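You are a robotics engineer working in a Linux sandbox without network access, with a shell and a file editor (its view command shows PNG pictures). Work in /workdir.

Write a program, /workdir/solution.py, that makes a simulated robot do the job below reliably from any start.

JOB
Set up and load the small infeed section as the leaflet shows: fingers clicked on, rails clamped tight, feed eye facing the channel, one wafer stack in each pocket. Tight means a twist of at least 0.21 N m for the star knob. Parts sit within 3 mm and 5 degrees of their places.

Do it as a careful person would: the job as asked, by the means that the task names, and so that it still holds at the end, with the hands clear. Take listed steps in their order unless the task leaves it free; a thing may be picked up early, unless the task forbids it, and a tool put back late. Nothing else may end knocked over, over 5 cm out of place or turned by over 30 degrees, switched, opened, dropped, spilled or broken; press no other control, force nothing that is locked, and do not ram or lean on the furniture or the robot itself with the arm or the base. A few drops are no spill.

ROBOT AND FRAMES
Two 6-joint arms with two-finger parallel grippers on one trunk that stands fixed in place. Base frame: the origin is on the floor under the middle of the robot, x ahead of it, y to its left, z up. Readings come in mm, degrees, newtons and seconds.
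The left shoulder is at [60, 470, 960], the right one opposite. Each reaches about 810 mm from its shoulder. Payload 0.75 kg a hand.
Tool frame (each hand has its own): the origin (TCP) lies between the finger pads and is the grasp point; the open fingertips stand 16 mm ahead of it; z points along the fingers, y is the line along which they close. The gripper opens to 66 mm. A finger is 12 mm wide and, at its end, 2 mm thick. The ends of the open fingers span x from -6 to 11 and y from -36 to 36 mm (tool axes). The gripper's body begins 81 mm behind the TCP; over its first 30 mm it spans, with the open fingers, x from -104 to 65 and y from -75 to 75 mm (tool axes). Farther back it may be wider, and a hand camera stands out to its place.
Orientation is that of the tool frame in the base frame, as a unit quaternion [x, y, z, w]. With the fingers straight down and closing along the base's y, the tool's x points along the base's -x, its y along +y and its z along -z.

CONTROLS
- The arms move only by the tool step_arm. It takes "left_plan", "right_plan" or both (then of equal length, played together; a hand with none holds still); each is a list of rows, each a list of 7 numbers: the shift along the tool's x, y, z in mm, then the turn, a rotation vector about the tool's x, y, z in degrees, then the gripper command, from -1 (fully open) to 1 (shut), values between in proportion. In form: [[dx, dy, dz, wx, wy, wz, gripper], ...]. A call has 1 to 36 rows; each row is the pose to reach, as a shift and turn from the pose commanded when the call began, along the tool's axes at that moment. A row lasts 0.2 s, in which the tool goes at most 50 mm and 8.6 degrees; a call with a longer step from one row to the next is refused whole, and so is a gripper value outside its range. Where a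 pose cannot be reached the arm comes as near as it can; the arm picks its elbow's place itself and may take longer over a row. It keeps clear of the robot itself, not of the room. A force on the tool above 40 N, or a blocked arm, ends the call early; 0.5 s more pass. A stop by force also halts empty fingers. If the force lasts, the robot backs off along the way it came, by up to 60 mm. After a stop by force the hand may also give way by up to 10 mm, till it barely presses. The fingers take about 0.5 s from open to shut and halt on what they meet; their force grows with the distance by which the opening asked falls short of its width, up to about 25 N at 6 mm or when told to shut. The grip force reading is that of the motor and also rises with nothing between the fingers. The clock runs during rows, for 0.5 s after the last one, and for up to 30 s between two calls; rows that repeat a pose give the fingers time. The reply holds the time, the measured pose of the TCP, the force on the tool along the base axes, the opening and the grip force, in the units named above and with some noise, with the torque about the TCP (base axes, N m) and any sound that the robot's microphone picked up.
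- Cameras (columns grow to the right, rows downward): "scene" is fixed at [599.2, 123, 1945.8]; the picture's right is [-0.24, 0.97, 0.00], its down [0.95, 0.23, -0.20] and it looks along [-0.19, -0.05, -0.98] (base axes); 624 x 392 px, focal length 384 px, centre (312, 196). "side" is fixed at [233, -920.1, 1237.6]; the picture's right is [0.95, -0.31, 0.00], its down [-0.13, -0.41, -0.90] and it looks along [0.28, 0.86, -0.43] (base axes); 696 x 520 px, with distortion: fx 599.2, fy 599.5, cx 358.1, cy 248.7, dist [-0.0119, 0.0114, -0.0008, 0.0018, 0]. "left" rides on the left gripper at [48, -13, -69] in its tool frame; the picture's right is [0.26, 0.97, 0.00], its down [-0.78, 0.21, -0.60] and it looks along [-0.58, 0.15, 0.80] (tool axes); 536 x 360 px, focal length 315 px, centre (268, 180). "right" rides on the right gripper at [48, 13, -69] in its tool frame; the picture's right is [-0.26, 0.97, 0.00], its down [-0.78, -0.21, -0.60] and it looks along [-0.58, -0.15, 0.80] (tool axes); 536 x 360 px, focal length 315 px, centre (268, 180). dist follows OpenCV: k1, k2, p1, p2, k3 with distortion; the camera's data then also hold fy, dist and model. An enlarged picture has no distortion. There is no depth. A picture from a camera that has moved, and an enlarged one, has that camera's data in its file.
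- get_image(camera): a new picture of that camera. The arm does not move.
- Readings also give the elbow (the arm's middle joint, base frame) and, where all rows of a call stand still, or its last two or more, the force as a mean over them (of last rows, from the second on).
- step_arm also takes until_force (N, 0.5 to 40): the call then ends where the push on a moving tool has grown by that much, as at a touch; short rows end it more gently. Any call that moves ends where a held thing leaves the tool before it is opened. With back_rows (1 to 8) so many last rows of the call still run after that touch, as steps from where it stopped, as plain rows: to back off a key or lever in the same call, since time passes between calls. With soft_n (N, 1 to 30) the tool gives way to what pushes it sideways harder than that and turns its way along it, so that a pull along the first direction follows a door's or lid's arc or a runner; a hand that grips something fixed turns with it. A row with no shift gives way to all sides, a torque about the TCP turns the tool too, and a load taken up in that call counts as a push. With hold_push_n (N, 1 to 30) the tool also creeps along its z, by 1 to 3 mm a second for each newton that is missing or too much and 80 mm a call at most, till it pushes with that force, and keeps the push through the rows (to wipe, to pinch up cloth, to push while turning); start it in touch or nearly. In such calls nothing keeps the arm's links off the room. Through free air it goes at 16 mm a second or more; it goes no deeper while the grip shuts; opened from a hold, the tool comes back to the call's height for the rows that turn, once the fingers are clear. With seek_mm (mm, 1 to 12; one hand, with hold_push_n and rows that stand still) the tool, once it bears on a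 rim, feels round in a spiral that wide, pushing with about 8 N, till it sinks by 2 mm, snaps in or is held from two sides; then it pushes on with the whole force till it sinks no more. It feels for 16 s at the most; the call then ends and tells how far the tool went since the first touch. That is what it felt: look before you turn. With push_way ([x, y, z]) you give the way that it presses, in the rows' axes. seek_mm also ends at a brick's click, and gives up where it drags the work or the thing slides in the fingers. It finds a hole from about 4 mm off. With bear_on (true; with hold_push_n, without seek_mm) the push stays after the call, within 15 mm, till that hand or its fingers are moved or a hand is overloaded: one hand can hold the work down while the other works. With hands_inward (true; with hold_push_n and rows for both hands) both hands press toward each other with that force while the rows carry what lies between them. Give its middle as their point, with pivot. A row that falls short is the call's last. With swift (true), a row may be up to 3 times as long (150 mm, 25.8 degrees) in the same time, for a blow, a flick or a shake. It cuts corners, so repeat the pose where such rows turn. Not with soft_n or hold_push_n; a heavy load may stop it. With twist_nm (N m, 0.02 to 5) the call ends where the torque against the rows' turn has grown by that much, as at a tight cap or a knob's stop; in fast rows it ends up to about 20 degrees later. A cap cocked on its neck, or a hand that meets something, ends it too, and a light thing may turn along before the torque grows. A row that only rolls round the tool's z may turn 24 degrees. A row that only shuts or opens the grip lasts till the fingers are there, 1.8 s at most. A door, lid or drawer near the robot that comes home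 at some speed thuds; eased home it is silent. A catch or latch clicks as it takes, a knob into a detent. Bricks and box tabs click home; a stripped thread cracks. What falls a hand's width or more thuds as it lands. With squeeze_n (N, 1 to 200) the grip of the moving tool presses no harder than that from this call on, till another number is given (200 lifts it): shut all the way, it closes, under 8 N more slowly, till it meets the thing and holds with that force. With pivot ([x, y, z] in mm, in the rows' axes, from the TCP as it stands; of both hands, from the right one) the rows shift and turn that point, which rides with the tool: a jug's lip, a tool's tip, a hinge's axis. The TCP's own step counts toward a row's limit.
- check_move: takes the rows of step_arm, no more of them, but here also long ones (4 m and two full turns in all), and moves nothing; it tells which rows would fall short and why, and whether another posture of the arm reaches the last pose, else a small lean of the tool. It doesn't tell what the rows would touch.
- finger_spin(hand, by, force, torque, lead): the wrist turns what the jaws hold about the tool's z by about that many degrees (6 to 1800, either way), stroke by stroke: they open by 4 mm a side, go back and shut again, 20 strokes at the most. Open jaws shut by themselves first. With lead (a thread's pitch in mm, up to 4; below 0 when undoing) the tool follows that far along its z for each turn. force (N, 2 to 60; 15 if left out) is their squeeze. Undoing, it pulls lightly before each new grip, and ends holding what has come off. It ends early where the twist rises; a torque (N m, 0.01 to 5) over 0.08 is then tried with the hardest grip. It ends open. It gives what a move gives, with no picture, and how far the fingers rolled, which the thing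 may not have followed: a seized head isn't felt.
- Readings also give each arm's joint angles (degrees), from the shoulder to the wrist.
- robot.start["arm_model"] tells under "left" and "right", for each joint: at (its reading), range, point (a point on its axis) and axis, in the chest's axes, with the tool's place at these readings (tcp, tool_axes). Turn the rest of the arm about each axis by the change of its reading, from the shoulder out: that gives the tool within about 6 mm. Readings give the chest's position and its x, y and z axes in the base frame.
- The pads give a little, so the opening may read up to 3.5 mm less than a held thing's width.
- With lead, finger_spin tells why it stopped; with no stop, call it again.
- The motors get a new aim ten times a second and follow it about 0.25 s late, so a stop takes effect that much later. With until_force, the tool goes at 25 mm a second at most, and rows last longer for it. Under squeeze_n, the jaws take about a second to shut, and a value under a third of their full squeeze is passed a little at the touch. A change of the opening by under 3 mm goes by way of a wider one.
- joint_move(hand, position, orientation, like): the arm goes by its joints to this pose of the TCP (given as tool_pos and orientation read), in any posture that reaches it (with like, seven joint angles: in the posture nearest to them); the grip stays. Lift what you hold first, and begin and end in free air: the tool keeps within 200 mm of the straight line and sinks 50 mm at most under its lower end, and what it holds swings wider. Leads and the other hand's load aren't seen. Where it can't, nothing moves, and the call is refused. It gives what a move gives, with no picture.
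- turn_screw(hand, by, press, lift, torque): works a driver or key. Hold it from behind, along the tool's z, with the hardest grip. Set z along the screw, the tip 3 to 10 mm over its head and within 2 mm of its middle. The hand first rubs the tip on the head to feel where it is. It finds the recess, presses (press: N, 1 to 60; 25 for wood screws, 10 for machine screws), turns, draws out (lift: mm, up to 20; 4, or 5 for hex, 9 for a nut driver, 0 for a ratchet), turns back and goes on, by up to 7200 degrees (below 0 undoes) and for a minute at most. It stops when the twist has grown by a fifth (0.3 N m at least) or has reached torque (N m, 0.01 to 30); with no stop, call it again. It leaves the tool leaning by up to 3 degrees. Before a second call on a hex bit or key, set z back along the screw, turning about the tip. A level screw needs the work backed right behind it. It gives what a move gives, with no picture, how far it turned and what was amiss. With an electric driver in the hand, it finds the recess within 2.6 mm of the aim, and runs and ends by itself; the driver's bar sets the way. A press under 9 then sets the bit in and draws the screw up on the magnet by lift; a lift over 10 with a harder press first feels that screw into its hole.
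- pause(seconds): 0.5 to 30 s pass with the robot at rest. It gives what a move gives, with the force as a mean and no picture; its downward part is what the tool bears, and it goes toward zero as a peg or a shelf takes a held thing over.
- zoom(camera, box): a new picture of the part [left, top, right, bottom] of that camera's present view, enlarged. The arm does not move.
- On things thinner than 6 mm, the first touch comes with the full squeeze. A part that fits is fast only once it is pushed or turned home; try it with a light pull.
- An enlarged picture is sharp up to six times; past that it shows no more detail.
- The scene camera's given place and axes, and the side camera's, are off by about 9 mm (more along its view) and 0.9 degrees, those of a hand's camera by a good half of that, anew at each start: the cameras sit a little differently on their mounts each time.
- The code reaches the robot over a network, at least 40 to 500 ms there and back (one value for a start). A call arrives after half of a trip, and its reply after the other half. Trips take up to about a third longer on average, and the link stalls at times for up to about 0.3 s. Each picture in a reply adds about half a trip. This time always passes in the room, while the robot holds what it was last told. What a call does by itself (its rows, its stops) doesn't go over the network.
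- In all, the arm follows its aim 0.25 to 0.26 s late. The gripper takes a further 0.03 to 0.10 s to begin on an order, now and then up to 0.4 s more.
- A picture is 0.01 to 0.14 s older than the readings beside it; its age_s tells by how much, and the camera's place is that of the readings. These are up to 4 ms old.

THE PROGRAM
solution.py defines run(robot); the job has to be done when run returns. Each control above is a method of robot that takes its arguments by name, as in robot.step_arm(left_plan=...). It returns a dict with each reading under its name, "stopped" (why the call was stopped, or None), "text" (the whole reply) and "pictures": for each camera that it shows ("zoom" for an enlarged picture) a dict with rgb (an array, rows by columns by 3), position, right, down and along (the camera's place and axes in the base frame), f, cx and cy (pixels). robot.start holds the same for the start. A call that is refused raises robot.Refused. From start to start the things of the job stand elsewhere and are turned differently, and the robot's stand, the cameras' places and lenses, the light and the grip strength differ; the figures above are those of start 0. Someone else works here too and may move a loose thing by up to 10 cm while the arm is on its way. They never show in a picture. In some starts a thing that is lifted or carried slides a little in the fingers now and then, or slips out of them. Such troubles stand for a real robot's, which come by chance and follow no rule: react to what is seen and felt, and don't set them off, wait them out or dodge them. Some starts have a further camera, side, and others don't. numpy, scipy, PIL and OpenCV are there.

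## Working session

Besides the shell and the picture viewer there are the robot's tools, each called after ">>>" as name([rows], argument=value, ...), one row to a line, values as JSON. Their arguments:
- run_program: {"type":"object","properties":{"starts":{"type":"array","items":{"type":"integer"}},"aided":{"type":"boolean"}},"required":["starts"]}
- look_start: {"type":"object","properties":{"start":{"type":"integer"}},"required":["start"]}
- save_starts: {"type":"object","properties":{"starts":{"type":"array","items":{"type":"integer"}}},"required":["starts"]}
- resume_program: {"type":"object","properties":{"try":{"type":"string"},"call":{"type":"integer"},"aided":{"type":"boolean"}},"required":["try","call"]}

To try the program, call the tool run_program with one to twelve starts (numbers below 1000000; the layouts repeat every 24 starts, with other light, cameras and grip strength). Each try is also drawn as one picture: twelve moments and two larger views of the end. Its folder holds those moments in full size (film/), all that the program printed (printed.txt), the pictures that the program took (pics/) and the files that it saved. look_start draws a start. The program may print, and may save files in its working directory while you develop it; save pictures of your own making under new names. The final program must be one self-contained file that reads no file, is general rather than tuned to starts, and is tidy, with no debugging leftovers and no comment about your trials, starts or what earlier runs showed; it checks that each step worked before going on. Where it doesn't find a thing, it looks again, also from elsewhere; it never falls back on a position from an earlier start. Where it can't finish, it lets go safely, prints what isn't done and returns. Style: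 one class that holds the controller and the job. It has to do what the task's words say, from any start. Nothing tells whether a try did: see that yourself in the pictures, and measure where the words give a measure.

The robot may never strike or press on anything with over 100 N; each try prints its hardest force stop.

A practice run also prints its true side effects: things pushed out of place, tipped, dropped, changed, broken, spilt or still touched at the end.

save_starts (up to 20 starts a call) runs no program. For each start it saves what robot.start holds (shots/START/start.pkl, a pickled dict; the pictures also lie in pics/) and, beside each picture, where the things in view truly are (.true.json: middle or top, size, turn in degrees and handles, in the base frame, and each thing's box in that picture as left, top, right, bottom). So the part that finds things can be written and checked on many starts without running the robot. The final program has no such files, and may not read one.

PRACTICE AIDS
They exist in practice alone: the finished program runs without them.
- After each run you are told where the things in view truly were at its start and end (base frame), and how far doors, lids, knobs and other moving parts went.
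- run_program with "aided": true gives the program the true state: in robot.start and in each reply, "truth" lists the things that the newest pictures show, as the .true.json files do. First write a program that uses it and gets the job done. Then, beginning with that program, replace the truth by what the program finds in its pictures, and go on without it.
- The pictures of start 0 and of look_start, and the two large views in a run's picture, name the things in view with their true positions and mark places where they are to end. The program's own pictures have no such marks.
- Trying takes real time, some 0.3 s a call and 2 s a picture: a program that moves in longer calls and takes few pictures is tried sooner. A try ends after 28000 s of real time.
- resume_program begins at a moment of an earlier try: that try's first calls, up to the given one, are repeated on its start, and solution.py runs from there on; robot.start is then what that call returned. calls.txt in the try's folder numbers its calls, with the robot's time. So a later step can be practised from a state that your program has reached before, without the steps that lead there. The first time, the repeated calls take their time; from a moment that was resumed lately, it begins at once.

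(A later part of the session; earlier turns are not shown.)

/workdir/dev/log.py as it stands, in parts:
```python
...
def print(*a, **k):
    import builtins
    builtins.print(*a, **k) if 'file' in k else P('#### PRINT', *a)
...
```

View /workdir/tmp/m1.png

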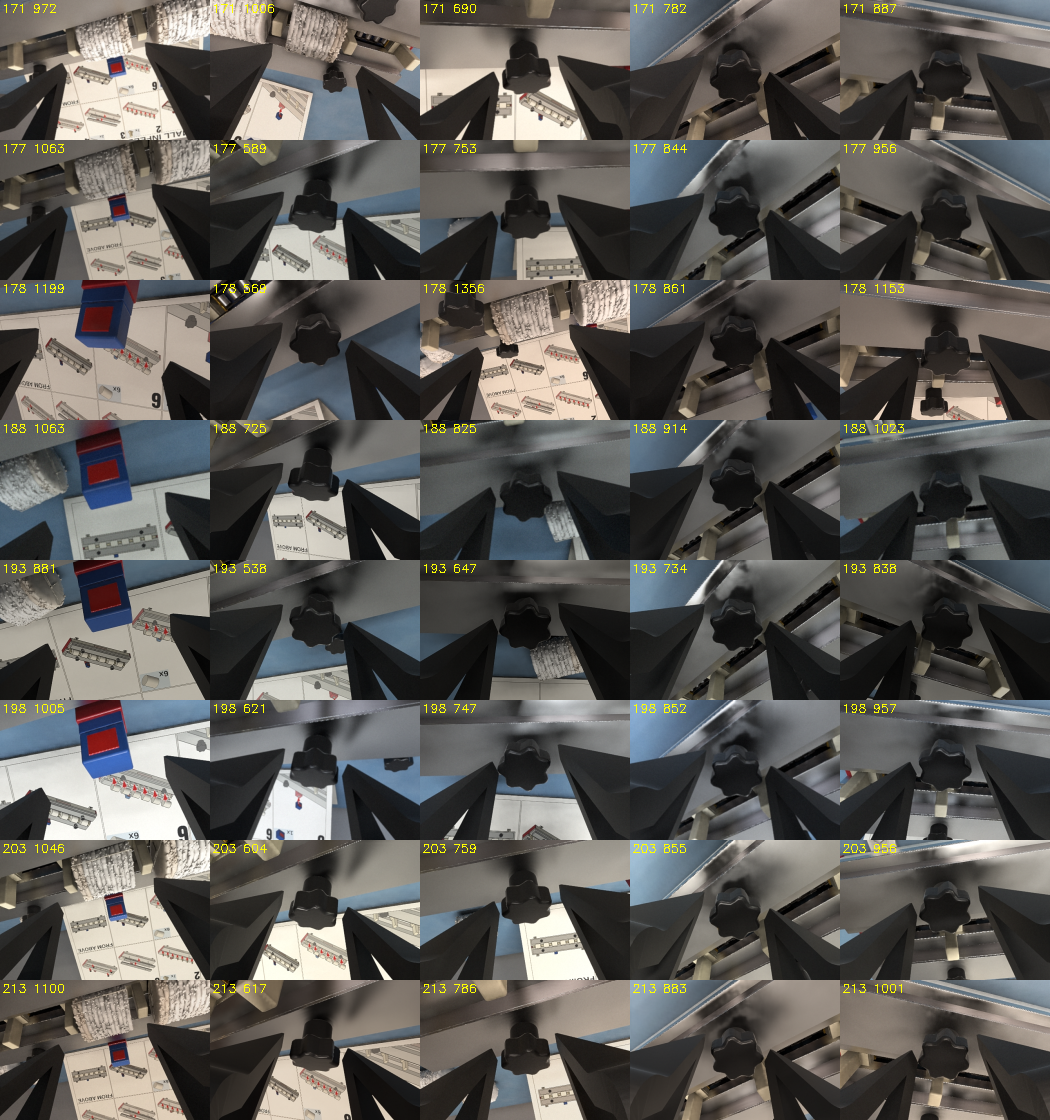

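View /workdir/tmp/m2.png

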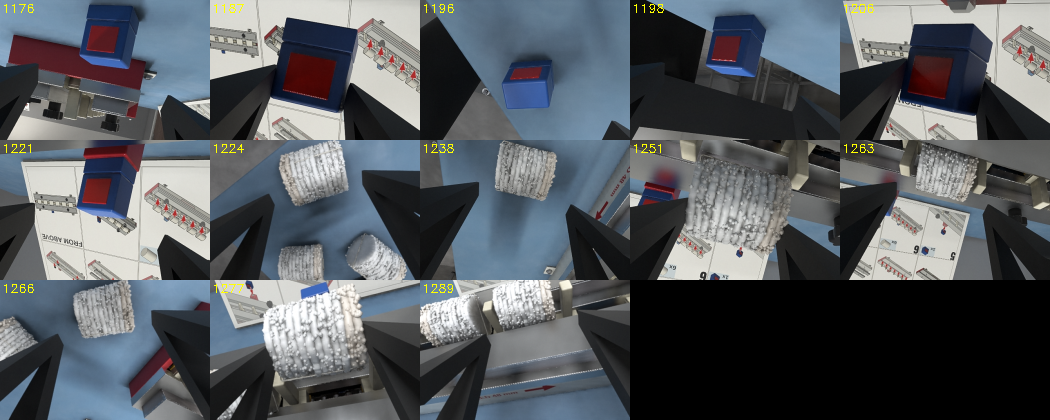

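```bash
cd /workdir && cmp solution.py dev/final_056.py && echo same && python3 -c "import ast;t=ast.parse(open('solution.py').read());print([n.name for n in t.body if isinstance(n,(ast.ClassDef,ast.FunctionDef))])" && wc -l solution.py && grep -nE "open\(|pickle|truth|imwrite|np\.load" solution.py | head
```

```text
same
['unit', 'wrap', 'shift', 'turn', 'pose_of', 'lifted', 'inverse', 'apply', 'nudge', 'between', 'distance', 'adjoint', 'spread', 'heading', 'angle_between', 'is_near', 'nearest', 'box', 'ring', 'drum', 'solid', 'outline', 'rectangle', 'joined', 'placed', 'skin', 'shoulder', 'link_frames', 'tool_pose', 'joints_for', 'joint_room', 'shakiness', 'end_shaky', 'joint_lines', 'joint_rates', 'weight_torques', 'dead_band', 'jaw_lines', 'jaw_bodies', 'hand_points', 'peg', 'bed_shape', 'knob_shape', 'grip', 'presses', 'across', 'eye_grips', 'kind_of', 'view_of', 'pixels', 'lookup', 'hidden', 'edge_points', 'edge_lines', 'nearest_edges', 'refine', 'edge_distances', 'search', 'ramp', 'silhouette', 'shown', 'tints', 'fresh_colour', 'rough_bed', 'grid', 'patches', 'outline_scores', 'flanks', 'likely_poses', 'fallen_rail_poses', 'rests_of', 'is_upright', 'is_propped', 'pose_doubt', 'judge', 'overlap', 'clashes', 'poses_nearby', 'turn_eye', 'height_map', 'ground_of', 'under', 'lack', 'pose_costs', 'holds', 'strokes', 'screwed', 'leaned', 'way_out', 'is_gripped', 'is_true', 'free_spots', 'Infeed', 'run']
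2122 solution.py
```

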